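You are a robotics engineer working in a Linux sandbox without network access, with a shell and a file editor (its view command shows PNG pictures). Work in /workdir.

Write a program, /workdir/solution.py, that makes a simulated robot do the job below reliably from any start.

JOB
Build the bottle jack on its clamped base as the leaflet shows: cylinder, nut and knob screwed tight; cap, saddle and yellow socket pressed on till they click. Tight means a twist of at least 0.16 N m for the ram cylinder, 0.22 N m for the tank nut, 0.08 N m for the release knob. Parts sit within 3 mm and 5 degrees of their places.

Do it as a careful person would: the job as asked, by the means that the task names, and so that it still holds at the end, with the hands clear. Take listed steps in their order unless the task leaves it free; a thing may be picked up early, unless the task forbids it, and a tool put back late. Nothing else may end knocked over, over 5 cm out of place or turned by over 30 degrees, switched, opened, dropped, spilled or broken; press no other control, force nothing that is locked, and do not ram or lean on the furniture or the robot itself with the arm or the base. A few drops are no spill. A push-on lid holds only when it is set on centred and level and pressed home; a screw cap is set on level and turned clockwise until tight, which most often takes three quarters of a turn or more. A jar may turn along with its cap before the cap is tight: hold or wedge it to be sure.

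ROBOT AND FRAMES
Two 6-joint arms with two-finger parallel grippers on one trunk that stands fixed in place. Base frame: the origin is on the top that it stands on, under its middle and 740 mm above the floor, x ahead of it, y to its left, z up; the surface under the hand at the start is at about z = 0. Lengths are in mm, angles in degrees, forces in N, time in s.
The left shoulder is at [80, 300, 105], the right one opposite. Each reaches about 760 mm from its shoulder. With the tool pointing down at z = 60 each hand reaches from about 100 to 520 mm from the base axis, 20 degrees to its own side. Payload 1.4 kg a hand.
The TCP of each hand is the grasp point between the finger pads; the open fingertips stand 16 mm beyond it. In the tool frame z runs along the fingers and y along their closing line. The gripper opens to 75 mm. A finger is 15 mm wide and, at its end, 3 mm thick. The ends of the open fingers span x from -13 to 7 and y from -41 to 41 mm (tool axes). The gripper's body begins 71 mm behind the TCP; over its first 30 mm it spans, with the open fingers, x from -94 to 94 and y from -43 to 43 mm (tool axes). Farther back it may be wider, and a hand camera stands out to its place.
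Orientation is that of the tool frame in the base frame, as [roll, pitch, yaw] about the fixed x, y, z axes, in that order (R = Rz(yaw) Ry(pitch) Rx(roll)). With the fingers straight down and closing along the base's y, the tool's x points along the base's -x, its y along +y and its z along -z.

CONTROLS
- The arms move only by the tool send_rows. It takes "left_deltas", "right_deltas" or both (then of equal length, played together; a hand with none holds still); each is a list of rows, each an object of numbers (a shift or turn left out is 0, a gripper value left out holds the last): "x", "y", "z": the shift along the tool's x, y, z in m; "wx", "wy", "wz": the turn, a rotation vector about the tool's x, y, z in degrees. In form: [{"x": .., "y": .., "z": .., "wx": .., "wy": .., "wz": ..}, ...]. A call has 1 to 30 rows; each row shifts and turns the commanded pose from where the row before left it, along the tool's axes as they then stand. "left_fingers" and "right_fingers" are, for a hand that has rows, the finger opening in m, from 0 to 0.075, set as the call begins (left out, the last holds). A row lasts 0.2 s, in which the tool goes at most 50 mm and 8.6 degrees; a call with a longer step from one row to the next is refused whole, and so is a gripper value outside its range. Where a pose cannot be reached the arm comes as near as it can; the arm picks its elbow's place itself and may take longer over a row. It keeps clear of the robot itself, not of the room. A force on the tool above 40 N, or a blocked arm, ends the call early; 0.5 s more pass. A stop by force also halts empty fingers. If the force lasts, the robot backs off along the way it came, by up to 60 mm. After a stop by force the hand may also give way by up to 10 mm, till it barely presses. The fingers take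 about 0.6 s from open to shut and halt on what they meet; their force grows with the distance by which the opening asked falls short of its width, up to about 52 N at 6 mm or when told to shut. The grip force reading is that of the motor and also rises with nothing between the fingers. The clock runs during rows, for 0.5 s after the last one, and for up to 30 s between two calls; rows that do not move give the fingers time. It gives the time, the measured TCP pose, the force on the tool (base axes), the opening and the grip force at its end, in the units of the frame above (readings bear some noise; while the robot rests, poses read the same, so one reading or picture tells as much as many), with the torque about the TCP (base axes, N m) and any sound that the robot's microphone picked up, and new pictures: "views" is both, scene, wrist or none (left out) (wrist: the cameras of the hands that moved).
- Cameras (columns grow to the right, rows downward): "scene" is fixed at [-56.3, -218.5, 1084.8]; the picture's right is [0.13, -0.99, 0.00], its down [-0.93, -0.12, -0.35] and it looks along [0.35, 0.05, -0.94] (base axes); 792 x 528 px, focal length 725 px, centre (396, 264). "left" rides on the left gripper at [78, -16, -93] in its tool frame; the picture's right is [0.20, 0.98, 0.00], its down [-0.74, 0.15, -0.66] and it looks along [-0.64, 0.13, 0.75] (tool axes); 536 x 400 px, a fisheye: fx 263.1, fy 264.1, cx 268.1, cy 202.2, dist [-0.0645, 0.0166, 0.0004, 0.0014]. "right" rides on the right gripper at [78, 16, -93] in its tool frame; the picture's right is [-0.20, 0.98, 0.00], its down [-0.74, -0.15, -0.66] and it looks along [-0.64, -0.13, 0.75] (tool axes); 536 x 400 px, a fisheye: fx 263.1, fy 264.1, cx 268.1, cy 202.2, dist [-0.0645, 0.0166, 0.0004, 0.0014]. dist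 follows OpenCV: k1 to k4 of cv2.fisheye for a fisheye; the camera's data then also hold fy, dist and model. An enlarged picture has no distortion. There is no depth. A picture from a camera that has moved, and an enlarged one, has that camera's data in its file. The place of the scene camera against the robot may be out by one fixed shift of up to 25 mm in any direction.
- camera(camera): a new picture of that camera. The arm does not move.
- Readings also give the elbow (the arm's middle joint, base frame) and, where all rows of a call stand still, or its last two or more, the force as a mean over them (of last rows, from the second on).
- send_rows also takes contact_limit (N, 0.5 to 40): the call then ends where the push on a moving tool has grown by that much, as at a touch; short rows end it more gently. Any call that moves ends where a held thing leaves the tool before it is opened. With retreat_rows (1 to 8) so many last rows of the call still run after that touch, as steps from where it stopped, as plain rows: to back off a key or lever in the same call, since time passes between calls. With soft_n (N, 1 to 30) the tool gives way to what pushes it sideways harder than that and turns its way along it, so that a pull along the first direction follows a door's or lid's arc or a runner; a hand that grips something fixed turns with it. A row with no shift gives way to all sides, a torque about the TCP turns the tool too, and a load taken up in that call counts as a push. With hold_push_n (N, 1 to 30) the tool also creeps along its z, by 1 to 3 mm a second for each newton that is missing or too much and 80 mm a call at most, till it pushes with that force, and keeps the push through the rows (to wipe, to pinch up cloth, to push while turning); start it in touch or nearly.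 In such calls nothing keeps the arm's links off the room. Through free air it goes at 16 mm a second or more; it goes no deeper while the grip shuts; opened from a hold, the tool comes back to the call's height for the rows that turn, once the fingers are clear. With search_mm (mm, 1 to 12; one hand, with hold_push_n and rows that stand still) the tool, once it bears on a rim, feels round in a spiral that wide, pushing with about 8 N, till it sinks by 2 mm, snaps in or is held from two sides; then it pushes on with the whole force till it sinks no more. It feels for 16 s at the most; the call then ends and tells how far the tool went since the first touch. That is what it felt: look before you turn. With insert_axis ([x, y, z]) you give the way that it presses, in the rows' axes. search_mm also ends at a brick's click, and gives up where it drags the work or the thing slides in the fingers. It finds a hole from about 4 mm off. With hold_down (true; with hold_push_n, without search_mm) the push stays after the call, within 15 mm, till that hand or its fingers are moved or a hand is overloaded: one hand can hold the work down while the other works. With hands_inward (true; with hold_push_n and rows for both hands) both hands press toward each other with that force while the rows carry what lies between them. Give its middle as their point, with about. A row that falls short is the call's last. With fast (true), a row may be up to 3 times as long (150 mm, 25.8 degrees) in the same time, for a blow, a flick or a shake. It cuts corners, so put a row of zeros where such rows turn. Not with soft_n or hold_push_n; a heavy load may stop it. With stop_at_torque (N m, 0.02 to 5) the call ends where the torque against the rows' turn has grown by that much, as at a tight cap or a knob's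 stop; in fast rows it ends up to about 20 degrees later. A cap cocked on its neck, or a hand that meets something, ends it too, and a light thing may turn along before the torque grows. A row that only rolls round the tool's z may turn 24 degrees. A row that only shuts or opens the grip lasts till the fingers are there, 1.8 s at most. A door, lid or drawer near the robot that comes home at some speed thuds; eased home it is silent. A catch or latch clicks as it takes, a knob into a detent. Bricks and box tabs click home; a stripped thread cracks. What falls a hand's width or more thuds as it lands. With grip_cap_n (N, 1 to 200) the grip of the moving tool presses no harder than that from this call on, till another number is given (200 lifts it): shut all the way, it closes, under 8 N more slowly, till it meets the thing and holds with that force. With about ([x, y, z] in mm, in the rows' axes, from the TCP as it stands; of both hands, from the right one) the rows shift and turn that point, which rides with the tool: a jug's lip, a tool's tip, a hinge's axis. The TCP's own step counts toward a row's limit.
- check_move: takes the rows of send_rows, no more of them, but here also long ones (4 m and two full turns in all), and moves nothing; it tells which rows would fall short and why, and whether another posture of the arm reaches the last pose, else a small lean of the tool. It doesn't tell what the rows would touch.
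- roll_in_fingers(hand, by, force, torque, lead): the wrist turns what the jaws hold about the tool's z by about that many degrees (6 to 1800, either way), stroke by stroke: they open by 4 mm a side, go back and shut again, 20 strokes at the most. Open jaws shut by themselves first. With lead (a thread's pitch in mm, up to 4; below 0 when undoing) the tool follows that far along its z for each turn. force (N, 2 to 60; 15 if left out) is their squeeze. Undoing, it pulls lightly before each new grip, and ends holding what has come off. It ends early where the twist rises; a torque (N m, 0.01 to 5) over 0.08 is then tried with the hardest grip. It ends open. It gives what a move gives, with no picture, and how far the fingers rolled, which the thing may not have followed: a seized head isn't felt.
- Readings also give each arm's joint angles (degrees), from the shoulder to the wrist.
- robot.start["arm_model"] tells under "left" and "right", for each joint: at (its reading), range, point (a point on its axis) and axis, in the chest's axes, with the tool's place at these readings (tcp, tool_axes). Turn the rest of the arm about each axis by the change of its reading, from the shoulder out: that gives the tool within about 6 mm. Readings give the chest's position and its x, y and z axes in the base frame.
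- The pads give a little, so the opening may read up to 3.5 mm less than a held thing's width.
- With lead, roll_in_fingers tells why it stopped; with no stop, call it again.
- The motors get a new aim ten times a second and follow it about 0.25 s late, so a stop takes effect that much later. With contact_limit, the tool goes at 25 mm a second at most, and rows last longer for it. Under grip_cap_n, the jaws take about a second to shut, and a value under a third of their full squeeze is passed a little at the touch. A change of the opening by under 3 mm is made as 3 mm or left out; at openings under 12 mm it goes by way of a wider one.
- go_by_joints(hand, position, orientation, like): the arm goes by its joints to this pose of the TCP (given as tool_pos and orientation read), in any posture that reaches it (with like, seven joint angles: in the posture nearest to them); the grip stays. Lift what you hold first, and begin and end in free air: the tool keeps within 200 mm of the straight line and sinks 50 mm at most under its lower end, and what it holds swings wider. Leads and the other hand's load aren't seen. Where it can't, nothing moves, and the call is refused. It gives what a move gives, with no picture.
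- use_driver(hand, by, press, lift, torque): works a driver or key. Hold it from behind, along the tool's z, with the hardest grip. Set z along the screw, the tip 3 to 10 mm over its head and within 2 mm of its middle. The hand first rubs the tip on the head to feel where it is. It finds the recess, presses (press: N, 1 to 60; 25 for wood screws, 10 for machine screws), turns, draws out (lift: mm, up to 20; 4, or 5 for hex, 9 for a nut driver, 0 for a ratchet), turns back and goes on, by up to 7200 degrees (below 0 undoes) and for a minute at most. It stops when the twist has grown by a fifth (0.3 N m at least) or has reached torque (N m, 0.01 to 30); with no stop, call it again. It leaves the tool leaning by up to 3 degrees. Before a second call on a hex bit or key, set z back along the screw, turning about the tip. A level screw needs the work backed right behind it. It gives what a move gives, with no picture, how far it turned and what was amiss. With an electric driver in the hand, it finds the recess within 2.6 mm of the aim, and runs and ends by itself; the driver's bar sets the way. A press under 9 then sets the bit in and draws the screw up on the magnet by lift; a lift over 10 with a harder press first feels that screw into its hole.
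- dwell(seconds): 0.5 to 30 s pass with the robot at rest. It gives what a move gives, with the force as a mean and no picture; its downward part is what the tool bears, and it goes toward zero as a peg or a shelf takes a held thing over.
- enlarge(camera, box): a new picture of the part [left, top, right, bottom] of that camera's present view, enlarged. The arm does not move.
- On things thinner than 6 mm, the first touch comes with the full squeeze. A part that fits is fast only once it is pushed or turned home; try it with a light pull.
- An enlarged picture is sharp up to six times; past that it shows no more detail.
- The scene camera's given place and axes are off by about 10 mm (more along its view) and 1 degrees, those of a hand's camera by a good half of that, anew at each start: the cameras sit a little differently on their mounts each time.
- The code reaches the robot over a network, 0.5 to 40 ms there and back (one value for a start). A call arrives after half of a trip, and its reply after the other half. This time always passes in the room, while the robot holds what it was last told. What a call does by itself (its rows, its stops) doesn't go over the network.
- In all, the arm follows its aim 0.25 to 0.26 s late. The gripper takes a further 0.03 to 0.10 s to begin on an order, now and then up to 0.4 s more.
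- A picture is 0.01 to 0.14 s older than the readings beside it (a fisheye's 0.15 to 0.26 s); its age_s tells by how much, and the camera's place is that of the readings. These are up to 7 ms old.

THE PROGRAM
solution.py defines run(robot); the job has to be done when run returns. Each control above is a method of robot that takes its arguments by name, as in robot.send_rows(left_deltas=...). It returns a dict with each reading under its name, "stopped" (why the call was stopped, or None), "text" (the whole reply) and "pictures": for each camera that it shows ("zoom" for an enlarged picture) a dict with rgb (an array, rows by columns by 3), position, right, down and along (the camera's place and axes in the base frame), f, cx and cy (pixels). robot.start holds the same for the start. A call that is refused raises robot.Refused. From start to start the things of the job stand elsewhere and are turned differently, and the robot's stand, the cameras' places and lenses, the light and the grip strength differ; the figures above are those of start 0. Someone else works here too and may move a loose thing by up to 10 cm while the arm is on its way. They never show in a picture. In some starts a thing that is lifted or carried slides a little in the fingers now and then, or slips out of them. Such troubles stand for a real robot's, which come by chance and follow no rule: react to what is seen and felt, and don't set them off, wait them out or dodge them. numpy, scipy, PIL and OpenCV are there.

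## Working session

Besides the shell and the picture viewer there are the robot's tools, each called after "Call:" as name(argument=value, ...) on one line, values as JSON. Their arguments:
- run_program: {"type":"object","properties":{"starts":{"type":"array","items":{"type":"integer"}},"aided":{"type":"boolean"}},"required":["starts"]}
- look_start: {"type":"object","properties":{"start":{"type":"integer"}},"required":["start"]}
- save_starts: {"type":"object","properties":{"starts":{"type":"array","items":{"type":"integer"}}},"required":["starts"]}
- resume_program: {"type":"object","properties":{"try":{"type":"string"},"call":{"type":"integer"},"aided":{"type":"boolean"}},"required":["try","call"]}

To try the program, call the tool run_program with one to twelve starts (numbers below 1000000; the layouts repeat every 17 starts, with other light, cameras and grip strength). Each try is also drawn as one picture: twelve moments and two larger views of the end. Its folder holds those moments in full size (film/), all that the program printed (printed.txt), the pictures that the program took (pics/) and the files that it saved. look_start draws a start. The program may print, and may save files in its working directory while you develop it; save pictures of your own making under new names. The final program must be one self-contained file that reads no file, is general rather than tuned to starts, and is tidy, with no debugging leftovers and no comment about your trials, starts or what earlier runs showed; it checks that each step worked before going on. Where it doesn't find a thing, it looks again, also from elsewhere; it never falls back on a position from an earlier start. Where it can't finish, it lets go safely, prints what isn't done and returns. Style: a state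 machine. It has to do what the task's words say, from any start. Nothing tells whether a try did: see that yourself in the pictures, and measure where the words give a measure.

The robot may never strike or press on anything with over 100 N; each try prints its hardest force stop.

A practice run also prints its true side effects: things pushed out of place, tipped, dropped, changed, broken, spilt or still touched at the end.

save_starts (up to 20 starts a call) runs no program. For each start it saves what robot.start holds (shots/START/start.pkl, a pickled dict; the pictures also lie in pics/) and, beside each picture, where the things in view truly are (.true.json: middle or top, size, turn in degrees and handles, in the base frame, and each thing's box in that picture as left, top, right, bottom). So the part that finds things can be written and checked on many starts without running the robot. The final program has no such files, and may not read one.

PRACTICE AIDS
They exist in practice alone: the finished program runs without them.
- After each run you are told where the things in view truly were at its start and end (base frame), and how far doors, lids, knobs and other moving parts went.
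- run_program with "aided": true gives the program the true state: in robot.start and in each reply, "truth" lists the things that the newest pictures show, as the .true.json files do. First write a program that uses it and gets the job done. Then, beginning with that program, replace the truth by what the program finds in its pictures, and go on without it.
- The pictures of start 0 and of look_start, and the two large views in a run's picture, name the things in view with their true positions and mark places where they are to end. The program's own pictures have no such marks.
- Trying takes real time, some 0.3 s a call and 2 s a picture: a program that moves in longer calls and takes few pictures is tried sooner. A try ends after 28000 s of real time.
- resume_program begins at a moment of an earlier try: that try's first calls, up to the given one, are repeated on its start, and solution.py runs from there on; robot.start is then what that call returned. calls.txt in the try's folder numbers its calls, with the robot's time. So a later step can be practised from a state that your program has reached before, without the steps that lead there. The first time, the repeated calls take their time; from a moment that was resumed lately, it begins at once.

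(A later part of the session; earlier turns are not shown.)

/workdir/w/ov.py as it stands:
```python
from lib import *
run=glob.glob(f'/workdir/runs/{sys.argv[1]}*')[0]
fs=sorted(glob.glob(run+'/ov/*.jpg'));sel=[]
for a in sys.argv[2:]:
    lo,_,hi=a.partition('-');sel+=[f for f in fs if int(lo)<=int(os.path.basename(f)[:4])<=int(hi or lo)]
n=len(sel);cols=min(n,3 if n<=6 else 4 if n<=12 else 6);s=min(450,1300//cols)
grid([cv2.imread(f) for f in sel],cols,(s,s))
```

```bash
cd /workdir; w/lg 032_start148 1045 1090 | cut -c1-170
```

```text
1045 > r 3 1863.2 [92.2 4.9 89.5] tilt [-0.2 -0.1] F [-1.8 0. -1.5] L [0.2 0.3 1.6] Tz -0.03 w 18.7 54.0
1046 > r 3 1864.3 [91.8 5.4 88.9] tilt [-0.1 -0.2] F [0.6 0.2 0.] L [-0.4 0.5 0.8] Tz 0.0 w 18.7 54.4
1047 > r 3 1865.4 [92.2 4.8 86.9] tilt [-0.2 -0.1] F [1.2 0.8 0.7] L [0.1 0.2 1.6] Tz -0.02 w 18.7 53.7
1048 > r 3 1866.5 [92.3 4.7 86.] tilt [-0.2 -0.1] F [1.3 0.2 -0.2] L [0.2 0.9 1.2] Tz -0.01 w 18.7 54.0
1049 > r 3 1867.6 [92.3 4.6 86.] tilt [-0.2 -0.1] F [1. 0.1 -0.4] L [0.3 1.6 1.2] Tz -0.01 w 18.7 54.4
1050 > r 3 1868.7 [91.9 5. 85.9] tilt [-0.1 -0.2] F [0.1 -0.1 -0.6] L [0.2 1.9 1.2] Tz -0.02 w 18.7 54.4
1051 > r 3 1869.8 [90.5 4.8 85.1] tilt [-0.1 -0.3] F [0.8 0.1 0.4] L [0.2 0.7 0.7] Tz 0.0 w 18.7 53.9
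1052 > r 3 1871.0 [90.1 4.9 84.6] tilt [-0. -0.3] F [0.2 0.2 -0.6] L [-0.2 -0.2 1.2] Tz -0.01 w 18.7 54.0
1053 > r 3 1872.1 [90.7 4.3 84.] tilt [-0.1 -0.3] F [1. 1. 0.1] L [0. -0.7 1.8] Tz 0.01 w 18.7 54.0
1054 > r 3 1873.2 [91.2 4.8 84.] tilt [-0. -0.4] F [0.7 0.6 1.4] L [0. -1.1 0.5] Tz -0.03 w 18.7 54.1
1055 > r 3 1874.3 [92. 4.5 83.9] tilt [0.1 -0.4] F [1.8 1.4 1.9] L [0.3 -0.6 -0.7] Tz 0.01 w 18.7 53.7
1056 > r 3 1875.4 [91.7 4.5 83.8] tilt [0.2 -0.4] F [0.7 0.3 2.6] L [0.6 -0.5 -1.9] Tz -0.02 w 18.7 54.3
1057 > r 3 1876.5 [91.6 4.7 83.8] tilt [0.2 -0.4] F [0.8 0.5 2.8] L [0.7 -0.7 -3.2] Tz -0.01 w 18.7 53.9
1058 > r 3 1877.7 [91.4 4.9 83.6] tilt [0.3 -0.5] F [0.8 0.7 3.5] L [0.6 -0.7 -4.4] Tz -0.02 w 18.7 53.4
1058 entered [-0.21 0.09 9.54] [91.61 4.81 74.09]
1059 > r 3 1878.8 [91.1 4.8 83.5] tilt [0.5 -1.] F [0.8 0.4 5.8] L [0.8 -0.9 -7.6] Tz -0.06 w 18.7 53.8
1060 held socket 0.78 0.77 0.83 [0.01 -0.02 -0.04 -0.05 0.04 -0.01] 0.95
1060 stalled [-0.46 0.07 9.37] -0.0
1061 > r 27 1884.9 [91.5 3.9 83.9] tilt [0.2 -0.3] F [-0. 0.1 1.8] L [-0.8 -1.9 -4.6] Tz 0.04 w 18.7 54.3
1062 > r 4 1886.2 [91.7 3.5 83.4] tilt [0.2 -0.1] F [0.1 0.5 -0.8] L [1.5 1. 1.5] Tz -0.01 w 18.7 54.3
1063 > r 3 1887.3 [92.2 3.5 82.5] tilt [0.1 -0.2] F [2. 0.4 1.7] L [1.4 1. -0.7] Tz -0.01 w 18.7 54.0
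1064 > r 3 1888.4 [92.5 3.1 78.1] tilt [0. -0.1] F [0.8 0.3 0.4] L [1.9 0.6 0.9] Tz 0.04 w 18.7 54.4
1065 > r 3 1889.5 [92.4 3.1 76.3] tilt [0.1 -0.2] F [1.2 0.5 0.2] L [1.4 1.1 0.7] Tz 0.02 w 18.7 54.0
1066 > r 3 1890.6 [92.5 2.9 74.2] tilt [0.1 -0.2] F [0.6 0.2 0.1] L [1.6 0.6 0.8] Tz -0.01 w 18.7 54.3
1067 > r 3 1891.8 [92.5 3.3 73.7] tilt [0.1 -0.3] F [1.8 0.5 2.4] L [0.8 0.8 -0.8] Tz -0.01 w 18.7 53.9
1068 > r 3 1892.9 [92.5 3.4 73.7] tilt [0.2 -0.5] F [1.8 0.9 2.8] L [0.6 1.1 -2.8] Tz 0.0 w 18.7 54.2
1069 > r 3 1894.0 [92.5 3.4 73.6] tilt [0.2 -0.5] F [1.5 0.4 4.2] L [0.6 0.7 -4.7] Tz -0.01 w 18.7 53.7
1070 held socket 0.79 0.75 0.83 [0.06 0.01 -0.03 0.04 -0.03 0.01] 0.93
1070 stalled [0.87 -1.33 -0.54] -0.0
1070 STATE fasten socket
1071 > r 4 1895.4 [93.5 2.5 72.7] tilt [-0.3 0.3] F [-1.2 -0.8 3.3] L [-3.1 -3. -9.9] Tz -0.02 w 18.7 54.0
1072 > r 3 1896.5 [93.6 2.6 72.3] tilt [-0.3 0.2] F [2. 0.9 9.4] L [-5.2 -4.4 -14.1] Tz -0.01 w 18.7 53.9
1073 > r 3 1897.6 [93.8 2.2 72.3] tilt [-0.3 0.2] F [0.9 0.5 10.3] L [-6.9 -6.2 -18.3] Tz 0.05 w 18.7 54.6
1074 > r 3 1898.8 [93.9 2.1 72.1] tilt [-0.4 0.3] F [-0.6 -0.8 11.8] L [-9.1 -7.4 -21.8] Tz -0.02 w 18.7 54.1
1075 > r 3 1899.8 [94. 2. 71.9] tilt [-0.4 0.3] F [0.3 -0.3 13.7] L [-11.2 -9.1 -25.4] Tz 0.01 w 18.7 54.9
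1076 > r 3 1901.0 [94.3 2.2 71.5] tilt [-0.5 0.3] F [-0.1 -0.4 15.3] L [-13.6 -10.7 -28.8] Tz 0.01 w 18.7 54.1
1077 > r 3 1902.1 [94.2 1.9 71.2] tilt [-0.5 0.4] F [-1.6 -1. 16.8] L [-15.9 -12.3 -32.4] Tz 0.0 w 18.7 54.1
1078 > r 3 1903.2 [94.5 1.9 71.1] tilt [-0.5 0.4] F [-0.2 0. 20.2] L [-18.1 -14.1 -36.] Tz -0.03 w 18.7 53.8
1079 > r 3 1904.3 [94.7 1.8 70.9] tilt [-0.5 0.3] F [0.4 -0.3 22.] L [-20.1 -16.1 -39.3] Tz 0.03 w 18.7 53.6
1080 > r 3 1905.4 [94.9 1.7 70.3] tilt [-0.6 0.4] F [-1. -0.7 23.2] L [-22.3 -18.2 -42.1] Tz -0.01 w 18.7 53.8
1081 > r 3 1906.5 [95.4 -0.1 68.1] tilt [-0.7 0.8] F [-0.2 -0.7 23.8] L [-23.4 -19.2 -43.7] Tz 0.01 w 18.7 54.0
1082 > r 4 1907.8 [95.8 -0.2 66.1] tilt [-0.8 0.8] F [0.9 0.2 27.5] L [-26.2 -20.8 -47.] Tz -0.01 w 18.7 53.7
1083 > r 4 1909.2 [95.8 -0.3 65.7] tilt [-0.9 0.9] F [-1.1 -1.2 29.1] L [-29. -22.9 -51.6] Tz 0.0 w 18.7 54.6
1084 > r 3 1910.3 [96.1 -0.1 65.6] tilt [-0.9 0.7] F [0.2 -0.4 32.4] L [-31.9 -24.6 -54.9] Tz 0.02 w 18.7 53.7
1084 SETBACK fasten the socket does not click
1084 STATE recover socket
1085 > r 0 seconds=1 1911.8 [96.1 -0.1 65.6] tilt [-0.9 0.7] F [0. -0.4 32.5] L [-31.9 -24.5 -54.9] Tz -0.03 w 18.7 54.1
1086 > r 14 1915.1 [93.5 2.4 72.8] tilt [0.1 -0.7] F [0.1 -0.6 4.1] L [-1.6 -1.9 -6.8] Tz 0.0 w 18.7 54.3
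1087 > r 3 1916.2 [94.7 1.7 72.8] tilt [-0.5 0.1] F [-1.8 -1.6 3.5] L [-3.3 -3.3 -8.1] Tz -0.01 w 18.7 54.4
1088 > r 3 1917.3 [96. 0.2 73.5] tilt [-1.1 1.1] F [-2.5 -1. 0.] L [-3.7 -3.4 -3.8] Tz 0.01 w 18.7 53.8
1089 > r 4 1918.7 [97. -3.2 80.2] tilt [-1.5 2.3] F [-2.4 -0.6 -2.8] L [-1. -2.6 0.2] Tz 0.0 w 18.7 54.2
1090 > r 4 1920.0 [97.3 -2.6 87.1] tilt [-1.4 1.7] F [-0.1 0.2 -1.6] L [1. -1.1 3.3] Tz -0.03 w 18.7 54.1
```

```bash
cd /workdir; for d in runs/029* runs/031* runs/032*; do b=$(basename $d); n=$(grep -a 'SNAPSHOT socket' $d/log.txt | awk '{print $NF}'); [ -z "$n" ] && continue; echo "$b $(w/lg $b/ $n | grep -aE 'stalled|snap|CHECK socket' | sed -E 's/> [lr] [0-9]+ +[0-9.]+ //; s/ L \[.*heard/ /; s/stalled/st/; s/CHECK socket/C/' | tr '\n' '|' | cut -c1-230)"; done
```

```text
029_start118 859 st [0.12 0.39 5.14] -0.0|864 [93. 3.5 71.6] tilt [-0.2 0.4] F [1.6 -0.1 10.8] : snap|869 C [-0.86 0.11 -0.75 -0.04 0.73 0.08]|
029_start119 863 st [-0.95 -0.36 0.76] -0.0|865 [90.9 4.3 72.3] tilt [0.3 0.2] F [-1.4 1.7 6.5] : snap|870 C [-0.35 0.98 -0.08 -0.43 -0.43 0.26]|
029_start122 954 st [-0.1 0.11 5.11] -0.0|959 [91.7 4.5 72.6] tilt [-0.3 0.4] F [-1.5 -0.9 10.4] : snap|964 C [0.17 -0.07 -0.98 0. 0.43 0.09]|
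029_start123 850 st [1.84 0.06 5.91] -0.0|855 [94.5 2.9 70.2] tilt [-0.9 0.4] F [0.4 0.4 13.4] : snap|860 C [0.22 -1.59 -0.42 1.3 0.38 -0.23]|
029_start125 932 st [-0.08 0.25 6.45] -0.0|937 [92.4 3.1 71.1] tilt [0.4 0.5] F [-0.7 0. 12.4] : snap|942 C [-0.08 -0.03 -0.27 0.15 0.24 0.11]|
029_start127 1058 st [-0.17 -0.14 5.54] -0.0|1063 [92.8 5.5 72.3] tilt [-0.6 0.] F [-0.4 -0.4 9.3] : snap stops so far: 1|1068 C [0.35 0.12 -0.94 -0.03 0.34 -0.11]|
029_start129 915 st [0.12 0.7 5.56] -0.0|920 [92.4 4.8 72.3] tilt [0.2 0.3] F [1.9 0.3 12.1] : snap|925 C [0.52 -0.08 -0.51 0.02 0.26 0.09]|
029_start130 992 st [-0.18 1.03 5.82] -0.0|997 [92.2 5.6 72.5] tilt [-0.1 0.7] F [0.9 0. 13.] : snap|1002 C [0.53 1.43 -0.87 3.41 0.49 -0.32]|
029_start133 1019 st [0.45 0.29 6.56] -0.0|1025 [91.6 4.3 71.9] tilt [0.3 0.2] F [-1. 1.8 12.4] : snap|1030 C [0.19 -0.16 -0.23 -0.41 0.05 -0.01]|
029_start137 1064 st [-0.67 0.9 5.99] -0.0|1068 [91.1 5.4 72.] tilt [0. 0.1] F [2.5 -1. 10.7] : snap|1073 C [1.5 0.42 -0.56 -0.91 0.62 0.34]|
031_start124 1019 st [0.3 0.59 6.4] -0.0|1024 [91.2 3. 70.6] tilt [0.5 0.8] F [1.3 -1.8 12.1] : snap|1029 C [0.45 -0.41 -0.29 -0.24 0.27 0.5]|
031_start126 1121 st [0.88 -0.16 6.11] -0.0|1127 [93. 3.4 71.8] tilt [-0.6 0.3] F [-0.8 -0.3 13.1] : snap stops so far: 1, the hardest at 40 N|1132 C [-1.11 -0.1 0.04 -1.06 0.05 0.24]|
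031_start128 953 st [0.46 1.05 6.89] -0.0|958 [91.8 4.2 71.9] tilt [0.1 0.7] F [-0.9 -0.3 12.1] : snap|963 C [1.47 -0.34 -0.38 -0.92 0.22 0.01]|
031_start131 919 st [-0.45 0.37 6.92] -0.0|924 [92. 4.8 72.5] tilt [-0.3 0.4] F [-0. 0.3 10.6] : snap|929 C [0.06 0.87 -0.77 1.66 0.56 -0.28]|
031_start132 942 st [0.22 0.57 5.74] -0.0|948 [90.5 4.9 73.6] tilt [0.1 0.3] F [-2.4 -0.8 11.3] : snap|953 C [-0.01 -0.38 -0.08 -0.7 0.44 0.52]|
031_start134 995 st [0.19 0.24 6.96] -0.0|1000 [91.4 5. 70.2] tilt [0.8 0.5] F [0. -0.3 12.2] : snap|1005 C [0.27 -0.2 -0.65 0.21 0.24 -0.08]|
031_start135 899 st [-0.24 -0.21 6.11] -0.0|904 [91.5 3.3 71.4] tilt [-0. 0.7] F [0.4 0.3 11.6] : snap|909 C [-3.89 0.5 4.17 -1.58 2.23 -0.19]|913 C [-1.18 -0.01 0.06 -2.24 0.16 0.55]|
031_start138 879 st [-0.26 -0.15 6.62] -0.0|884 [91.8 4.8 72.1] tilt [-0. -0.2] F [0.4 0. 11.5] : snap|889 C [-2.84 0.73 2.27 -0.11 2.21 -0.5]|
031_start139 891 st [-0.54 0.04 6.31] -0.0|896 [91.8 4.4 72.6] tilt [0.1 0.3] F [1. 0.5 12.8] : snap|901 C [-5.15 0.6 3.99 -0.69 3.12 -0.7]|904 C [-0.8 -0.12 0.39 -2.27 -0.09 -0.05]|
031_start140 879 st [0.58 -0.65 5.87] -0.0|884 [93.8 2.7 70.3] tilt [-0.6 0.8] F [-0.8 -0.7 11.8] : snap|889 C [0.65 -1.5 -0.49 0.6 0.58 -0.16]|
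031_start146 939 st [0.09 0.39 6.31] -0.0|944 [91.9 4.7 72.1] tilt [0.2 0.5] F [0. 0.1 12.3] : snap|949 C [-2.87 -1.26 1.92 -1.23 2.17 0.48]|
032_start141 878 st [0.38 0.2 7.36] -0.0|883 [91.8 2.5 70.5] tilt [0.7 0.8] F [0.5 -0.9 12.8] : snap|888 C [-0.33 -0.17 -0.18 0.56 0.3 0.1]|
032_start142 927 st [0.09 0.67 6.8] -0.0|932 [91.8 3.7 71.4] tilt [0.4 0.5] F [-0.6 -0.1 11.9] : snap|937 C [-0.15 -0.88 -0.49 -1.9 0.23 -0.03]|
032_start143 906 st [-0.08 -0.11 5.85] -0.0|912 [93.6 4.2 71.1] tilt [-0.6 0.1] F [0.9 1. 14.9] : snap|917 C [1.13 -0.06 0.13 -0.57 0.19 0.24]|
032_start144 871 st [-0.73 0.19 6.45] -0.0|876 [92. 5.3 72.3] tilt [-0.3 -0.] F [1.6 0.7 11.9] : snap|881 C [0.04 1.05 -0.38 2.33 0.55 -0.41]|
032_start145 985 st [0.26 2.06 5.47] -0.0|990 [92. 3.9 72.1] tilt [0.3 0.6] F [-0.2 0. 10.7] : snap|995 C [1.51 -0.5 -0.26 -0.76 0.19 0.2]|
032_start147 974 st [0. 0.13 5.75] -0.0|978 [92.4 4.8 73.7] tilt [-0.2 0.3] F [0.4 0.8 10.4] : snap|983 C [-4.56 0.54 4.14 -1.86 2.62 -0.46]|986 C [-0.53 -0.09 0.42 -2.53 -0.06 -0.44]|
032_start148 1060 st [-0.46 0.07 9.37] -0.0|1070 st [0.87 -1.33 -0.54] -0.0|1116 st [0.64 -1.47 -0.7] -0.0|1204 st [-0.14 0.4 6.34] -0.0|1210 [92.4 4.5 72.] tilt [-0.2 0.5] F [0.7 -0.4 13.6] : snap|1215 C [-0.11 0.1 -0.83 0.29 0.44 0.09]|
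032_start149 928 st [0.3 0.01 6.6] -0.0|933 [92. 5.1 72.9] tilt [-0.4 0.4] F [-1.7 -0.6 10.9] : snap|938 C [0.56 -0.04 -0. -0.52 0.01 0.09]|
032_start150 916 st [0.37 0.62 5.83] -0.0|921 [92.5 4.9 72.5] tilt [0. 0.1] F [0.8 -1.3 12.5] : snap|926 C [0.59 -0.1 -0.01 -0.4 0.09 -0.04]|
032_start151 955 st [0.37 -0.37 6.6] -0.0|959 [92. 4.7 71.4] tilt [0.7 0.5] F [0.2 0.1 10.4] : snap|964 C [0.78 -0.45 -0.65 0.47 0.02 -0.05]|
032_start152 887 st [0.34 0.42 6.3] -0.0|893 [92.7 3.1 70.8] tilt [-0.5 1.] F [-0.7 -0.2 12.5] : snap|898 C [-0.52 0.01 -0.77 -0.36 0.4 0.43]|
```

```bash
cd /workdir; w/lg 032_start148 1091 1117 | cut -c1-150; echo ...; w/lg 032_start148 1186 1205 | cut -c1-150
```

```text
1091 > r 4 1921.3 [97.3 0.7 96.7] tilt [-1.3 0.5] F [-1. -0.2 -2.3] L [0.6 -0.6 2.6] Tz 0.01 w 18.7 54.1
1092 held socket 0.79 0.74 0.83 [-0.11 -0.01 0.2 -0.05 0.37 0.04] 0.93
1092 STATE carry socket
1093 > r 4 1922.8 [93.9 4.1 97.9] tilt [-4.2 0.3] F [-2.6 -1.5 -2.6] L [0.4 0.2 1.3] Tz 0.01 w 18.7 54.2
1094 held socket 0.8 0.72 0.83 [0.03 -0.05 -0.09 -0.04 0.02 -0.01] 0.91
1095 jack right 0.7 0.55 [-0.25 0.15 0.02 -0.11 0.03 -0.]
1096 > r 3 1924.2 [91.5 4.3 91.2] tilt [-0.3 0.2] F [2.9 1.8 0.5] L [0.4 0.5 2.3] Tz -0.02 w 18.7 54.3
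1097 > r 3 1925.4 [91.9 4.2 88.5] tilt [-0.4 0.2] F [1.2 1. -0.4] L [1.3 -0.1 2.9] Tz -0.02 w 18.7 53.8
1098 held socket 0.82 0.76 0.83 [-0.08 -0.02 0.16 -0.17 -0.02 -0.01] 0.96
1099 jack right 0.71 0.53 [0.13 0.26 0.12 -0.1 0.03 0.09]
1100 > r 3 1926.7 [92.3 5.1 87.6] tilt [-0.1 -0.1] F [3.2 1.9 0.5] L [1.2 0.3 2.6] Tz -0.01 w 18.7 54.3
1101 > r 3 1927.8 [92.3 5.1 86.] tilt [-0.1 -0.1] F [1.3 0.7 -0.] L [1.1 0.6 2.9] Tz -0.06 w 18.7 54.1
1102 > r 3 1929.0 [92.2 5.7 85.] tilt [-0.1 -0.2] F [1.6 1.2 0.5] L [0.6 0.5 2.6] Tz -0.01 w 18.7 54.0
1103 > r 3 1930.1 [92.3 5.4 84.7] tilt [-0.1 -0.2] F [2. 0.9 0.3] L [0.5 0.4 2.9] Tz 0.01 w 18.7 53.6
1104 > r 3 1931.2 [92. 5.6 83.9] tilt [-0.1 -0.2] F [0.6 0.3 0.] L [0.1 -0.1 2.4] Tz 0.01 w 18.7 53.9
1105 > r 3 1932.3 [92.2 5. 83.] tilt [-0.1 -0.2] F [2.8 1. 0.5] L [0.1 0.1 2.] Tz 0.0 w 18.7 53.9
1106 > r 3 1933.4 [92.3 4.8 82.6] tilt [-0.1 -0.2] F [2.5 0.1 1.4] L [0.3 0.4 1.1] Tz 0.0 w 18.7 54.4
1107 > r 3 1934.5 [92.9 4.3 81.] tilt [-0.2 -0.2] F [1.4 0.2 0.2] L [1.1 1.3 1.4] Tz 0.04 w 18.7 53.9
1107 entered [0.86 -0.79 6.98] [92.03 5.06 74.02]
1108 > r 3 1935.7 [93.1 3.5 77.5] tilt [-0.2 -0.1] F [1.1 0.7 -0.1] L [1.7 1.4 2.6] Tz 0.01 w 18.7 54.1
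1109 > r 3 1936.8 [93. 3.6 75.2] tilt [-0.2 -0.2] F [2.2 0.9 -0.2] L [1.4 1. 2.9] Tz 0.01 w 18.7 54.0
1110 > r 3 1937.9 [93. 3.3 73.9] tilt [-0.2 -0.1] F [1.6 0.4 0.6] L [1.4 1.1 2.2] Tz 0.02 w 18.7 53.8
1111 > r 3 1939.0 [93. 3.3 73.7] tilt [-0. -0.5] F [0.5 0.2 0.4] L [1.2 1.3 0.3] Tz -0.02 w 18.7 54.3
1112 > r 3 1940.1 [92.8 3.4 73.7] tilt [0.1 -0.6] F [1.4 0.7 2.6] L [0.9 1. -1.7] Tz 0.02 w 18.7 54.3
1113 > r 3 1941.2 [93. 3.1 73.6] tilt [0.1 -0.8] F [2.2 0.8 3.4] L [1.2 0.9 -3.7] Tz -0.01 w 18.7 53.7
1114 > r 3 1942.3 [92.6 3.6 73.5] tilt [0.2 -1.] F [-0.2 -0.2 3.9] L [0.5 0.7 -5.6] Tz 0.02 w 18.7 54.5
1115 > r 3 1943.5 [92.7 3.5 73.4] tilt [0.2 -1.] F [1.2 0.8 6.1] L [0.6 0.8 -7.5] Tz 0.02 w 18.7 54.0
1116 held socket 0.8 0.75 0.83 [0.07 0. -0.07 0.04 0.02 0.02] 0.92
1116 stalled [0.64 -1.47 -0.7] -0.0
1116 STATE fasten socket
1117 > r 4 1944.9 [93.5 2.3 72.9] tilt [-0.2 0.3] F [-0.3 -0.1 5.] L [-3.2 -3. -10.4] Tz 0.0 w 18.7 54.3
...
1186 > r 3 2048.3 [91.6 4. 85.5] tilt [-0.1 0.3] F [1.1 1.2 0.3] L [0.9 -1.1 0.3] Tz 0.0 w 18.7 54.1
1187 > r 3 2049.4 [93.1 4.9 85.6] tilt [-0.2 0.3] F [-1.4 -0.3 -1.5] L [1.2 -0.5 0.2] Tz -0.05 w 18.7 54.3
1188 > r 3 2050.5 [93. 4.9 85.1] tilt [-0.2 0.4] F [-2.3 -0.8 -1.9] L [1.4 0.1 0.7] Tz 0.02 w 18.7 53.8
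1189 > r 3 2051.6 [93. 4.9 85.1] tilt [-0.2 0.4] F [-1.1 -0.4 -1.6] L [1.7 0.7 0.7] Tz -0.03 w 18.7 54.2
1190 > r 3 2052.7 [92.8 5.8 84.5] tilt [-0.3 0.5] F [-1.6 -1.2 -2.2] L [1.3 0.4 1.3] Tz -0.02 w 18.7 54.0
1191 > r 3 2053.8 [92.8 5.8 84.5] tilt [-0.3 0.5] F [-1. -0.9 -1.6] L [0.7 0.7 1.3] Tz -0.03 w 18.7 54.2
1192 > r 3 2054.9 [92.8 5.7 84.6] tilt [-0.3 0.5] F [0.9 0.5 -0.7] L [0.2 0.9 1.2] Tz 0.01 w 18.7 54.0
1193 > r 3 2056.1 [92.4 5.8 83.8] tilt [-0.2 0.4] F [1.5 0.2 0.2] L [-0.1 0.4 2.] Tz 0.01 w 18.7 54.2
1194 > r 3 2057.2 [92.4 5.8 83.8] tilt [-0.2 0.4] F [0.7 -0.2 -0.4] L [-0.8 0.4 2.] Tz -0.01 w 18.7 54.7
1195 > r 3 2058.3 [92.4 5. 83.5] tilt [-0.3 0.5] F [2.1 0.7 -0.2] L [-0.6 0.3 2.3] Tz 0.05 w 18.7 53.9
1196 > r 3 2059.4 [91.8 5.3 82.6] tilt [-0.1 0.4] F [2.1 1.2 0.3] L [-0.9 0. 1.9] Tz 0.01 w 18.7 54.0
1197 > r 3 2060.5 [91.7 5.2 82.5] tilt [-0. 0.3] F [2.7 1.3 1.] L [-1. -0.5 0.7] Tz 0.01 w 18.7 53.7
1198 > r 3 2061.6 [91.7 5.2 81.9] tilt [-0. 0.3] F [2.7 1.4 2.2] L [-1.2 -1. -0.] Tz 0.0 w 18.7 53.9
1199 > r 3 2062.8 [92.4 5.4 81.9] tilt [0.2 -0.] F [1.7 2.1 1.8] L [-1.5 -0.8 -1.4] Tz -0.03 w 18.7 53.9
1200 > r 3 2063.9 [92.6 5.5 81.6] tilt [0.1 -0.2] F [1.6 1.2 2.5] L [-1.5 -1.1 -2.5] Tz 0.02 w 18.7 54.0
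1201 > r 3 2065.0 [92.4 5.4 80.7] tilt [0.2 -0.2] F [1.8 1. 2.7] L [-1.7 -1.3 -2.9] Tz -0.03 w 18.7 54.2
1202 > r 3 2066.1 [92.4 5.4 80.5] tilt [0.3 -0.4] F [2.8 1.2 3.7] L [-1.6 -1.6 -4.] Tz 0.02 w 18.7 53.9
1202 entered [-0.04 0.19 6.75] [92.48 5.18 73.71]
1203 > r 3 2067.2 [92.4 5.5 80.1] tilt [0.3 -0.4] F [1.8 1. 4.5] L [-1.5 -1.1 -5.9] Tz -0.03 w 18.7 53.7
1204 held socket 0.78 0.75 0.73 [0.04 0.04 -0.01 0.14 -0. 0.01] 0.92
1204 stalled [-0.14 0.4 6.34] -0.0
1204 STATE fasten socket
1205 > r 3 2068.5 [92.5 5.4 79.] tilt [0.3 -0.1] F [-2.2 -1.1 2.8] L [-4. -2.9 -9.3] Tz -0.01 w 18.7 54.3
```

```bash
cd /workdir; w/lg 032_start148 1030 1044 | cut -c1-150; cd w; python3 ov.py 032_start148 1040-1044 1060 1070 1116
```

```text
1030 > r 3 1847.5 [10.2 163.1 19.1] tilt [3.4 8.9] F [4.3 2.2 0.6] L [-0.3 0.3 1.9] Tz 0.0 w 34.6 0.0
1031 > r 3 1848.6 [9.7 164.1 22.5] tilt [3.3 9.1] F [-4.6 -2.1 -0.8] L [-0.5 0.1 0.9] Tz 0.01 w 34.6 0.0
1032 > r 3 1849.7 [9.7 164.1 22.5] tilt [3.3 9.1] F [-1.9 -0.8 -0.1] L [-1.1 0.8 -0.1] Tz 0.03 w 34.6 0.0
1033 > r 3 cap=50 fingers=0.0 1851.0 [9.4 163.8 21.6] tilt [3.3 9.1] F [0.5 -0.3 0.7] L [-0.8 0.5 0.8] Tz 0.03 w 18.7 54.1
1034 sight right socket 0.75 0.78 0.77 [-0.51 -1.08 0.07 -2.84 0.93 -0.21] 0.94
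1035 > r 3 1852.3 [6.2 153.6 -0.6] tilt [-2.1 1.] F [-1. -0.5 -1.2] L [0.5 0.4 1.7] Tz -0.01 w 18.7 54.3
1036 > r 6 1854.0 [5.5 154.5 20.4] tilt [-2. 0.8] F [-4.3 -2.6 -2.3] L [-0.5 -0. 1.5] Tz 0.02 w 18.7 54.5
1037 held socket 0.8 0.77 0.82 [-0.44 -0.8 0.05 -1.07 0.52 0.07] 0.95
1037 STATE carry socket
1038 > r 22 1859.3 [92.8 3. 96.2] tilt [-3.8 0.3] F [2. 1.5 -0.1] L [1. 0.2 2.8] Tz -0.03 w 18.7 53.8
1039 held socket 0.81 0.73 0.83 [0.04 -0.14 -0.05 -0.32 -0.01 0.05] 0.93
1040 jack right 0.7 0.55 [0.36 -0.05 -0.23 -0.09 0.04 -0.01]
1041 > r 3 1860.7 [91.1 5.4 91.3] tilt [-0.2 -0.2] F [2.8 1.9 0.3] L [0.3 -0.4 3.1] Tz -0.02 w 18.7 54.2
1042 > r 3 1861.9 [91.6 4.7 89.3] tilt [-0.2 -0.3] F [1.9 1.2 0.5] L [0.4 -0.4 2.9] Tz -0.02 w 18.7 54.0
1043 held socket 0.81 0.77 0.83 [-0.06 -0.05 0.14 -0.28 -0.03 -0.] 0.96
1044 jack right 0.71 0.54 [0.46 -0.04 -0.22 -0.1 0.07 0.03]
```

```bash
cd /workdir; w/lg 029_start119 846 866 | cut -c1-150; echo; w/lg 032_start145 972 990 | cut -c1-150
```

```text
846 jack left 0.73 0.57 [-0.36 0.03 0.26 -0. 0.03 -0.05]
847 > l 3 1372.9 [92.1 5.3 87.6] tilt [-0.1 0.1] F [0.8 -1.6 -0.3] L [0.4 -1. 7.5] Tz 0.01 w 18.6 52.1
848 > l 3 1374.0 [92. 5.7 87.2] tilt [-0.1 -0.] F [3.1 -4.2 1.4] L [0.3 -1.1 6.6] Tz 0.0 w 18.6 51.7
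849 > l 3 1375.2 [91.2 4.8 85.1] tilt [0. 0.1] F [3.8 -5.4 1.1] L [1.2 -1.7 7.5] Tz -0.01 w 18.6 51.8
850 > l 3 1376.3 [92.5 5.7 87.2] tilt [-0.3 -0.1] F [-2.8 3.3 -2.9] L [1.2 -1.4 5.2] Tz 0.01 w 18.6 51.9
851 > l 3 1377.5 [91.5 4.9 82.9] tilt [-0.1 0.1] F [4.8 -5.8 1.] L [1.5 -2.1 8.3] Tz -0.01 w 18.6 51.6
852 > l 3 1378.6 [92. 5.5 83.9] tilt [-0.2 -0.] F [-3.2 4.1 -3.1] L [1.7 -2.1 6.] Tz 0.0 w 18.6 51.8
853 > l 3 1379.8 [92.3 5.8 81.9] tilt [-0.2 -0.] F [0. 0.4 -1.] L [1.5 -1.9 6.7] Tz -0.03 w 18.6 52.7
854 > l 3 1380.9 [92.3 5.8 81.2] tilt [-0.2 -0.] F [2. -1.9 0.3] L [1.1 -1.8 6.1] Tz -0.02 w 18.6 52.0
855 > l 3 1382.0 [92.2 5. 78.9] tilt [-0.1 0.1] F [2.5 -2.6 0.4] L [1.4 -1.8 7.1] Tz -0.03 w 18.6 52.0
855 entered [-0.09 -0.35 4.93] [92.25 5.36 73.98]
856 > l 3 1383.2 [92.1 5. 77.6] tilt [-0.1 0.1] F [2. -2.4 -0.1] L [1.3 -1.7 6.4] Tz -0.03 w 18.6 51.9
857 > l 3 1384.3 [91.1 5.1 75.6] tilt [0. -0.1] F [3.8 -4.5 1.5] L [0.9 -2.6 6.4] Tz -0.01 w 18.6 52.6
858 > l 3 1385.5 [91.4 4.9 75.5] tilt [-0.1 -0.2] F [2.7 -2.9 0.6] L [1.4 -1.9 4.5] Tz -0.03 w 18.6 52.3
859 > l 3 1386.6 [91.5 4.8 75.4] tilt [-0.3 -0.4] F [2.8 -3.2 1.9] L [1.1 -1.9 2.5] Tz -0.03 w 18.6 52.1
860 > l 3 1387.7 [91.5 4.7 75.1] tilt [-0.5 -0.5] F [3.2 -3.4 3.1] L [1. -1.8 0.7] Tz -0.04 w 18.6 52.3
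861 > l 3 1388.9 [91.4 4.8 74.9] tilt [-0.6 -0.6] F [0. -1. 2.4] L [0.9 -1.8 -1.1] Tz 0.02 w 18.6 51.8
862 > l 3 1390.0 [91.3 5. 74.8] tilt [-0.7 -0.8] F [3.3 -3.8 4.7] L [1. -1.6 -3.1] Tz -0.05 w 18.6 51.8
863 held socket 0.8 0.67 0.86 [0.01 0.02 -0.01 0.06 0. -0.02]
863 stalled [-0.95 -0.36 0.76] -0.0
863 STATE fasten socket
864 > l 6 1392.0 [91.1 4.2 73.5] tilt [0.3 0.2] F [-1.3 2.2 4.4] L [-7.1 8.2 -21.5] Tz 0.02 w 18.6 51.8
865 > l 4 1393.3 [90.9 4.3 72.3] tilt [0.3 0.2] F [-1.4 1.7 6.5] L [-10.5 11.7 -29.3] Tz -0.03 w 18.6 52.1 heard: snap
866 > l 8 1395.4 [91.1 5.2 74.] tilt [0. -0.4] F [0.4 -1.1 0.7] L [-0.6 0. -1.9] Tz 0.01 w 18.6 52.3

972 jack left 0.7 0.6 [-0.17 0.17 0.07 0.01 0.06 0.]
973 > l 3 1650.0 [92.2 6. 88.9] tilt [-0.2 -0.2] F [0.4 -0.5 0.1] L [2.2 -1.7 1.4] Tz 0.02 w 18.5 54.3
974 > l 3 1651.1 [91.4 5.3 86.2] tilt [-0. -0.1] F [0.5 -0.4 -0.1] L [2.3 -2.1 2.8] Tz -0.01 w 18.5 54.3
975 > l 3 1652.2 [91.8 5.2 86.] tilt [-0.2 -0.1] F [-0.4 0.8 -1.6] L [2.6 -1.9 3.] Tz 0.0 w 18.5 53.9
976 > l 3 1653.3 [91.7 5.5 85.8] tilt [-0.2 -0.2] F [0.4 0.6 0.1] L [2.5 -2.1 1.9] Tz -0.04 w 18.5 53.9
977 > l 3 1654.5 [91.8 5.6 84.1] tilt [-0.2 -0.2] F [0.2 0.1 0.] L [2.1 -2.3 2.3] Tz -0.04 w 18.5 54.2
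978 > l 3 1655.6 [92.5 5. 83.6] tilt [-0.1 -0.2] F [-0.7 1. -0.2] L [2.3 -1.9 1.5] Tz -0.01 w 18.5 54.3
979 > l 3 1656.7 [92.6 5.4 82.7] tilt [-0.1 -0.3] F [1.6 -0.7 1.6] L [2.1 -1.9 1.1] Tz -0.01 w 18.5 53.8
980 > l 3 1657.8 [92.5 5.5 82.4] tilt [-0.1 -0.4] F [-0.2 -0.2 1.] L [1.7 -1.7 0.1] Tz -0.04 w 18.5 54.3
981 > l 3 1659.0 [92.6 6. 81.9] tilt [-0.2 -0.6] F [0.6 -0.4 2.6] L [1.3 -0.8 -0.7] Tz -0.02 w 18.5 54.2
982 > l 3 1660.1 [92.7 6.1 81.5] tilt [-0.4 -0.9] F [0.8 -0.7 3.1] L [0.3 -0.7 -1.7] Tz -0.05 w 18.5 53.6
982 entered [0.54 0.91 7.36] [92.13 5.23 74.12]
983 > l 3 1661.2 [92.4 6.5 80.6] tilt [-0.4 -1.1] F [-0.4 -0. 3.8] L [0.3 -0.9 -3.2] Tz -0.02 w 18.5 53.9
984 > l 3 1662.4 [92.4 7.2 79.6] tilt [-0.4 -1.3] F [-0.8 0.5 4.8] L [-0.1 -0.7 -4.4] Tz -0.01 w 18.5 54.2
985 held socket 0.8 0.38 0.75 [0.05 -0.01 0. -0.08 -0.01 0.01] 0.55
985 stalled [0.26 2.06 5.47] -0.0
985 STATE fasten socket
986 > l 7 1664.4 [92.3 6.5 78.7] tilt [-0. -0.5] F [0.2 1. 4.] L [-17.4 6.9 -18.5] Tz -0.01 w 18.5 53.3
987 > l 4 1665.7 [92.4 6.1 78.2] tilt [-0. -0.4] F [0.8 -0.8 6.3] L [-23.7 9. -25.4] Tz 0.03 w 18.5 54.4
988 > l 4 1667.0 [92.4 6.1 77.4] tilt [0. -0.2] F [1.2 -0.6 9.2] L [-29.9 12.2 -31.4] Tz 0.0 w 18.5 54.1
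989 > l 4 1668.3 [92.3 5.5 76.6] tilt [0.1 0.] F [-1.4 0.6 10.7] L [-36.2 14.5 -37.4] Tz 0.01 w 18.5 54.3
990 > l 4 1669.7 [92. 3.9 72.1] tilt [0.3 0.6] F [-0.2 0. 10.7] L [-41.4 17.1 -39.3] Tz 0.02 w 18.5 53.9 heard: snap
```

```bash
cd /workdir; grep -a -A2 'allowed?' runs/032_start148/log.txt | cut -c1-330 | head -40; cat w/a21.py; w/lg 032_start148 80 112 | cut -c1-200
```

```text
[133|375|66] allowed? [ 93.67   4.45  38.   -25.43  -3.53  59.12] right hand would fall short: row 19 (row 19: the arm would meet the robot's body; short by 13.0 mm and 4.0 degrees; no clear posture reaches the last pose from here; it does with the tool turned by [-
[133|375|66] PLAN knob -8.6 [('right', 55, np.float64(34.0), [277.0, -112.0, 22.0], 0, np.int64(75))] True
[134|377|66] allowed? [ 93.67   4.45  38.   -25.43  -3.53  59.12] right hand would fall short: row 19 (row 19: the arm would meet the robot's body; short by 13.0 mm and 4.0 degrees; no clear posture reaches the last pose from here; it does with the tool turned by [-
[134|377|66] PLAN knob -8.6 [('right', 55, np.float64(34.0), [277.0, -112.0, 22.0], 0, np.int64(75))] True
[134|377|66] STATE take knob
--
[150|406|71] allowed? [ 94.04 -27.03  59.57 -46.04  -5.91  48.23] every row is in reach
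[150|406|71] PLAN knob -10.81 [('right', 70, np.float64(30.0), [86.0, -113.0, 3.0], 68, 0), ('right', 40, np.float64(35.0), [277.0, -112.0, 22.0], 0, np.int64(120))] False
[151|409|73] allowed? [112.05 -16.44  58.24 -45.95 -28.54  21.13] right hand would fall short: row 20 (row 20: the arm would meet the robot's body; short by 5.0 mm and 1.0 degrees; no clear posture reaches the last pose from here; it does with the tool turned by [-1
[152|410|73]    > r 3 cap=200 fingers=0.04 378.1 [  61.7 -221.9   89.6] tilt [ 1.  23.4] F [-0.1 -0.  -0.4] L [-1.2  0.1  0.8] Tz -0.01 w 39.5 0.0
[153|411|73] allowed? [ 93.68   4.09  38.38 -25.54  -3.86  60.12] right hand would fall short: row 19 (row 19: the arm would meet the robot's body; short by 13.0 mm and 4.0 degrees; no clear posture reaches the last pose from here; it does with the tool turned by [-
[153|411|73] PLAN knob -10.5 [('right', 55, np.float64(34.0), [277.0, -112.0, 22.0], 0, np.int64(75))] True
[154|415|76] allowed? [ 93.68   4.09  38.38 -25.54  -3.86  60.12] right hand would fall short: row 19 (row 19: the arm would meet the robot's body; short by 13.0 mm and 4.0 degrees; no clear posture reaches the last pose from here; it does with the tool turned by [-
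[154|415|76] PLAN knob -10.5 [('right', 55, np.float64(34.0), [277.0, -112.0, 22.0], 0, np.int64(75))] True
[154|415|76] STATE take knob
--
[181|481|93] allowed? [112.11 -16.15  58.05 -45.81 -28.56  20.65] right hand would fall short: row 20 (row 20: the arm would meet the robot's body; short by 14.0 mm and 2.0 degrees; no clear posture reaches the last pose from here; it does with the tool turned by [-
[182|481|93]    > r 3 cap=200 fingers=0.04 446.4 [  63.  -219.8   90.8] tilt [ 1. 23.] F [-0.1 -0.1 -0.4] L [-2.   1.  -0.2] Tz -0.01 w 39.5 0.1
[183|481|93] allowed? [ 93.7    4.17  38.3  -25.5   -3.75  59.78] right hand would fall short: row 20 (row 20: the arm would meet the robot's body; short by 3.0 mm and 1.0 degrees; no clear posture reaches the last pose from here; it does with the tool turned by [-5
[184|482|93] allowed? [ 98.03  -5.03  45.71 -33.63  -9.48  48.09] right hand would fall short: row 20 (row 20: the arm would meet the robot's body; short by 19.0 mm and 4.0 degrees; no clear posture reaches the last pose from here; it does with the tool turned by [1
[185|482|93] allowed? [ 97.8   -4.57  46.67 -35.08  -9.52  48.32] right hand would fall short: row 20 (row 20: the arm would meet the robot's body; short by 20.0 mm and 4.0 degrees; no clear posture reaches the last pose from here; it does with the tool turned by [1
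[185|482|93] PLAN knob -1000.0 [] True
[185|487|97] PLAN knob -11.15 [('right', 90, np.float64(27.0), [169.0, -187.0, 17.0], 100, 0), ('right', 40, np.float64(37.0), [277.0, -112.0, 22.0], 0, np.int64(120))] True
from off import *
for run in sorted(os.path.basename(r) for a in sys.argv[1:] for r in glob.glob(f'../runs/{a}*')):
    try: d,recs=load_state(run,'knob')
    except Exception: continue
    for l in open(f'../runs/{run}/log.txt'):
        if ' > ' in l and 'would me' in l:
            k=int(l[1:].split('|')[0])
            r=recs[k];h=r[1];q=joints_for(h,r[3]);w=float(l.split(' w ')[1].split()[0]);sp=hand_spheres(w);c=make_cell(d,recs,k);o=c.arms[h].other()
            H=np.c_[apply(r[3],sp[:,:3]),sp[:,3]];own=link_spheres(h,q)[0]
            out=[]
            for nm,A,L in (('mast',np.vstack([H,own[4:]]),MAST),('own',H,own[:7]),('other',np.vstack([H,own[4:]]),link_spheres(o.hand,o.q)[0])):
                G=cdist(A[:,:3],L[:,:3])-L[:,3]-A[:,3:];i,j=np.unravel_index(G.argmin(),G.shape);out.append(f'{nm} {G.min():.0f} ({i},{j}) {A[i,:3].round()}')
            g=FOOT_PLATES.distance(H[:,:3],300)-H[:,3]
            print(run[1:3],run[-3:],k,h[0],l.split('meet the')[-1][:8],q.round(),*out,'plate',g.min().round(),g.argmin(),H[g.argmin(),:3].round())
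80 > r 3 175.1 [325.5 31.8 16.3] tilt [-9.6 39.2] F [-6.6 0.1 5.7] L [2.6 0.2 -2.3] Tz 0.14 w 40.0 0.4
81 > r 3 176.2 [325.3 31.8 16.2] tilt [-9.5 39.2] F [-8.8 -0.8 8.] L [4.1 0.1 -3.9] Tz 0.05 w 40.0 0.1
82 > r 3 177.3 [324.8 31.9 16.6] tilt [-9.6 39.2] F [-0.3 -0.8 1.5] L [0.1 0.3 -0.4] Tz 0.02 w 40.0 0.0
83 > r 3 cap=35 fingers=0.0 179.0 [324.9 32.3 17.] tilt [-9.6 39.4] F [-0.3 0.2 1.] L [-0.2 0.7 -0.8] Tz -0.03 w 22.6 32.1
84 sight right knob 0.56 0.63 0.8 [6.29 1.82 -0.67 -0.13 1.18 0.22] 0.82
85 > r 3 180.2 [321.6 48.5 32.1] tilt [0.6 -1.1] F [-0.6 0.4 -0.6] L [0.9 -1.1 1.4] Tz 0.03 w 22.6 31.8
86 > r 6 181.9 [320.9 47.1 50.1] tilt [0.3 -1.8] F [0.5 -0.7 -2.6] L [2.2 -1.7 4.3] Tz 0.04 w 22.6 32.2
87 held knob 0.55 0.39 0.78 [-0.07 -0.28 -0.05 -0.09 0.52 -0.08] 0.63
87 STATE carry knob
88 > r 30 191.4 [59.3 -22. 166.9] tilt [22.4 44.7] F [1.2 0.1 2.8] L [-123.8 -60. -127.] Tz 0.02 w 22.6 31.6
89 > r 21 195.5 [118.8 -143.8 37.9] tilt [20.9 52.9] F [0.4 0. 0.3] L [-6.7 -10.5 -12.9] Tz 0.02 w 22.6 31.8 right hand out of reach, approached as far as the arm can: row 18 (row 18: the arm would me
90 > r 30 202.0 [265. 91.3 258.4] tilt [1.7 30.6] F [1.9 -1.3 1.] L [-53.4 -56.7 -198.7] Tz 0.06 w 22.6 32.1
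91 > r 19 206.3 [321. 50.3 55.8] tilt [1.1 -1.] F [0.8 0. -0.5] L [-1.1 -0.5 -1.2] Tz -0.04 w 22.6 31.7
91 SETBACK carry out of reach, approached as far as the arm can: row 18 (row 18: the arm would meet the robot's body; short by 9.0 mm and 2.0 degrees)
91 STATE recover knob
92 > r 0 seconds=1 207.8 [321. 50.2 55.8] tilt [1.1 -1.] F [-0.4 0.4 -0.4] L [-1.1 -0.6 -1.2] Tz -0.02 w 22.6 32.5
92 STATE carry knob
93 > r 30 216.1 [57.1 -102.3 137.9] tilt [21.1 21.2] F [1.6 0.6 0.8] L [-40.4 -63.5 -93.5] Tz 0.01 w 22.6 31.7
94 > r 19 219.8 [121.4 -153.6 35.6] tilt [21.3 52.2] F [1.4 -1.9 -0.4] L [2.5 -8.4 -9.5] Tz 0.04 w 22.6 32.4 right hand out of reach, approached as far as the arm can: row 16 (row 16: the arm would me
95 > r 30 226.3 [235. 75.4 206.2] tilt [0.3 9.9] F [1.3 0.3 0.7] L [-32.1 -82.2 -149.] Tz -0.09 w 22.6 32.3
96 > r 17 230.2 [322.5 48.7 56.9] tilt [1.1 -0.9] F [1.1 -1.3 -0.] L [0.4 1. -2.3] Tz 0.01 w 22.6 31.6
96 SETBACK carry out of reach, approached as far as the arm can: row 16 (row 16: the arm would meet the robot's body; short by 6.0 mm and 2.0 degrees)
96 STATE recover knob
97 > r 0 seconds=1 231.8 [322.5 48.6 56.9] tilt [1.1 -0.9] F [0.2 -0.4 -0.4] L [0.5 0.9 -2.3] Tz -0.03 w 22.6 32.2
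97 STATE put_aside knob
97 SETBACK put_aside a pose is out of reach
97 STATE recover knob
98 > r 0 seconds=1 234.3 [322.5 48.6 56.8] tilt [1.1 -0.9] F [0.5 -0.5 -0.3] L [0.5 0.9 -2.2] Tz 0.01 w 22.6 32.2
98 STATE carry knob
99 > r 30 242.2 [111.9 -18.7 357.2] tilt [17.9 7.5] F [0. -1.4 -2.6] L [-112.5 -14.7 -307.5] Tz 0.04 w 22.6 31.8
100 > r 30 248.9 [107. -156.3 39.8] tilt [20.8 52.2] F [0.9 -1.4 0.9] L [5.3 -22.4 -13.4] Tz 0.01 w 22.6 31.7
101 > r 6 249.7 [116.9 -154.7 34.3] tilt [20.4 52.6] F [-0.6 -2.2 -0.8] L [3.2 -12.6 -8.3] Tz -0.02 w 22.6 32.0 right hand out of reach, approached as far as the arm can: row 1 (row 1: the arm would m
102 > r 30 256.2 [86.1 -31.3 355.1] tilt [17.5 10.] F [-2.2 1.3 -3.6] L [70.7 -225.3 -302.5] Tz -0.03 w 22.6 31.4
103 > r 30 262.7 [322.1 50.3 61.1] tilt [1.2 -0.2] F [0.2 0.2 0.1] L [-1.4 0.6 -6.3] Tz 0.0 w 22.6 31.7
104 > r 3 263.8 [321.3 49.2 55.7] tilt [0.8 -1.] F [-0.1 -0.4 -0.3] L [-0. -0.3 -1.1] Tz 0.01 w 22.6 31.9
104 SETBACK carry out of reach, approached as far as the arm can: row 1 (row 1: the arm would meet the robot's body; short by 11.0 mm and 2.0 degrees)
104 STATE recover knob
105 > r 0 seconds=1 265.3 [321.3 49.2 55.7] tilt [0.8 -1.] F [-0.1 -0.1 -0.2] L [-0. -0.3 -1.1] Tz -0.03 w 22.6 31.4
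105 STATE put_aside knob
106 > r 30 273.4 [353.4 78.5 400.6] tilt [22. 43.6] F [-3.2 -0.8 -4.7] L [-300.1 309. -331.9] Tz 0.07 w 22.6 32.3
107 > r 30 279.9 [60.1 -176.4 47.6] tilt [-27.5 -47.6] F [2.6 1.9 0.4] L [-23.9 -1.4 -7.7] Tz 0.01 w 22.6 32.1
108 > r 7 281.9 [61.9 -199.7 36.7] tilt [-29.2 -48.] F [0.6 -0.7 0.] L [-2.3 -0.8 1.7] Tz 0.03 w 22.6 32.4
109 held knob 0.52 0.59 0.78 [-0.08 0.16 0.23 1.06 1.6 -0.29] 0.76
110 > r 4 283.4 [63.2 -204. 29.5] tilt [-29.5 -48.2] F [1. 0. 0.3] L [-0.5 -0.2 1.] Tz -0.01 w 22.6 32.6
111 > r 3 284.5 [62.7 -203.3 25.4] tilt [-29.4 -48.2] F [-0.4 -0.1 0.5] L [-0. -0.3 -0.2] Tz -0.01 w 22.6 32.3
112 > r 3 285.6 [62.4 -203.2 21.3] tilt [-29.4 -48.3] F [0. 0.3 0.2] L [0.1 -0.7 -0.3] Tz 0.0 w 22.6 32.4
```

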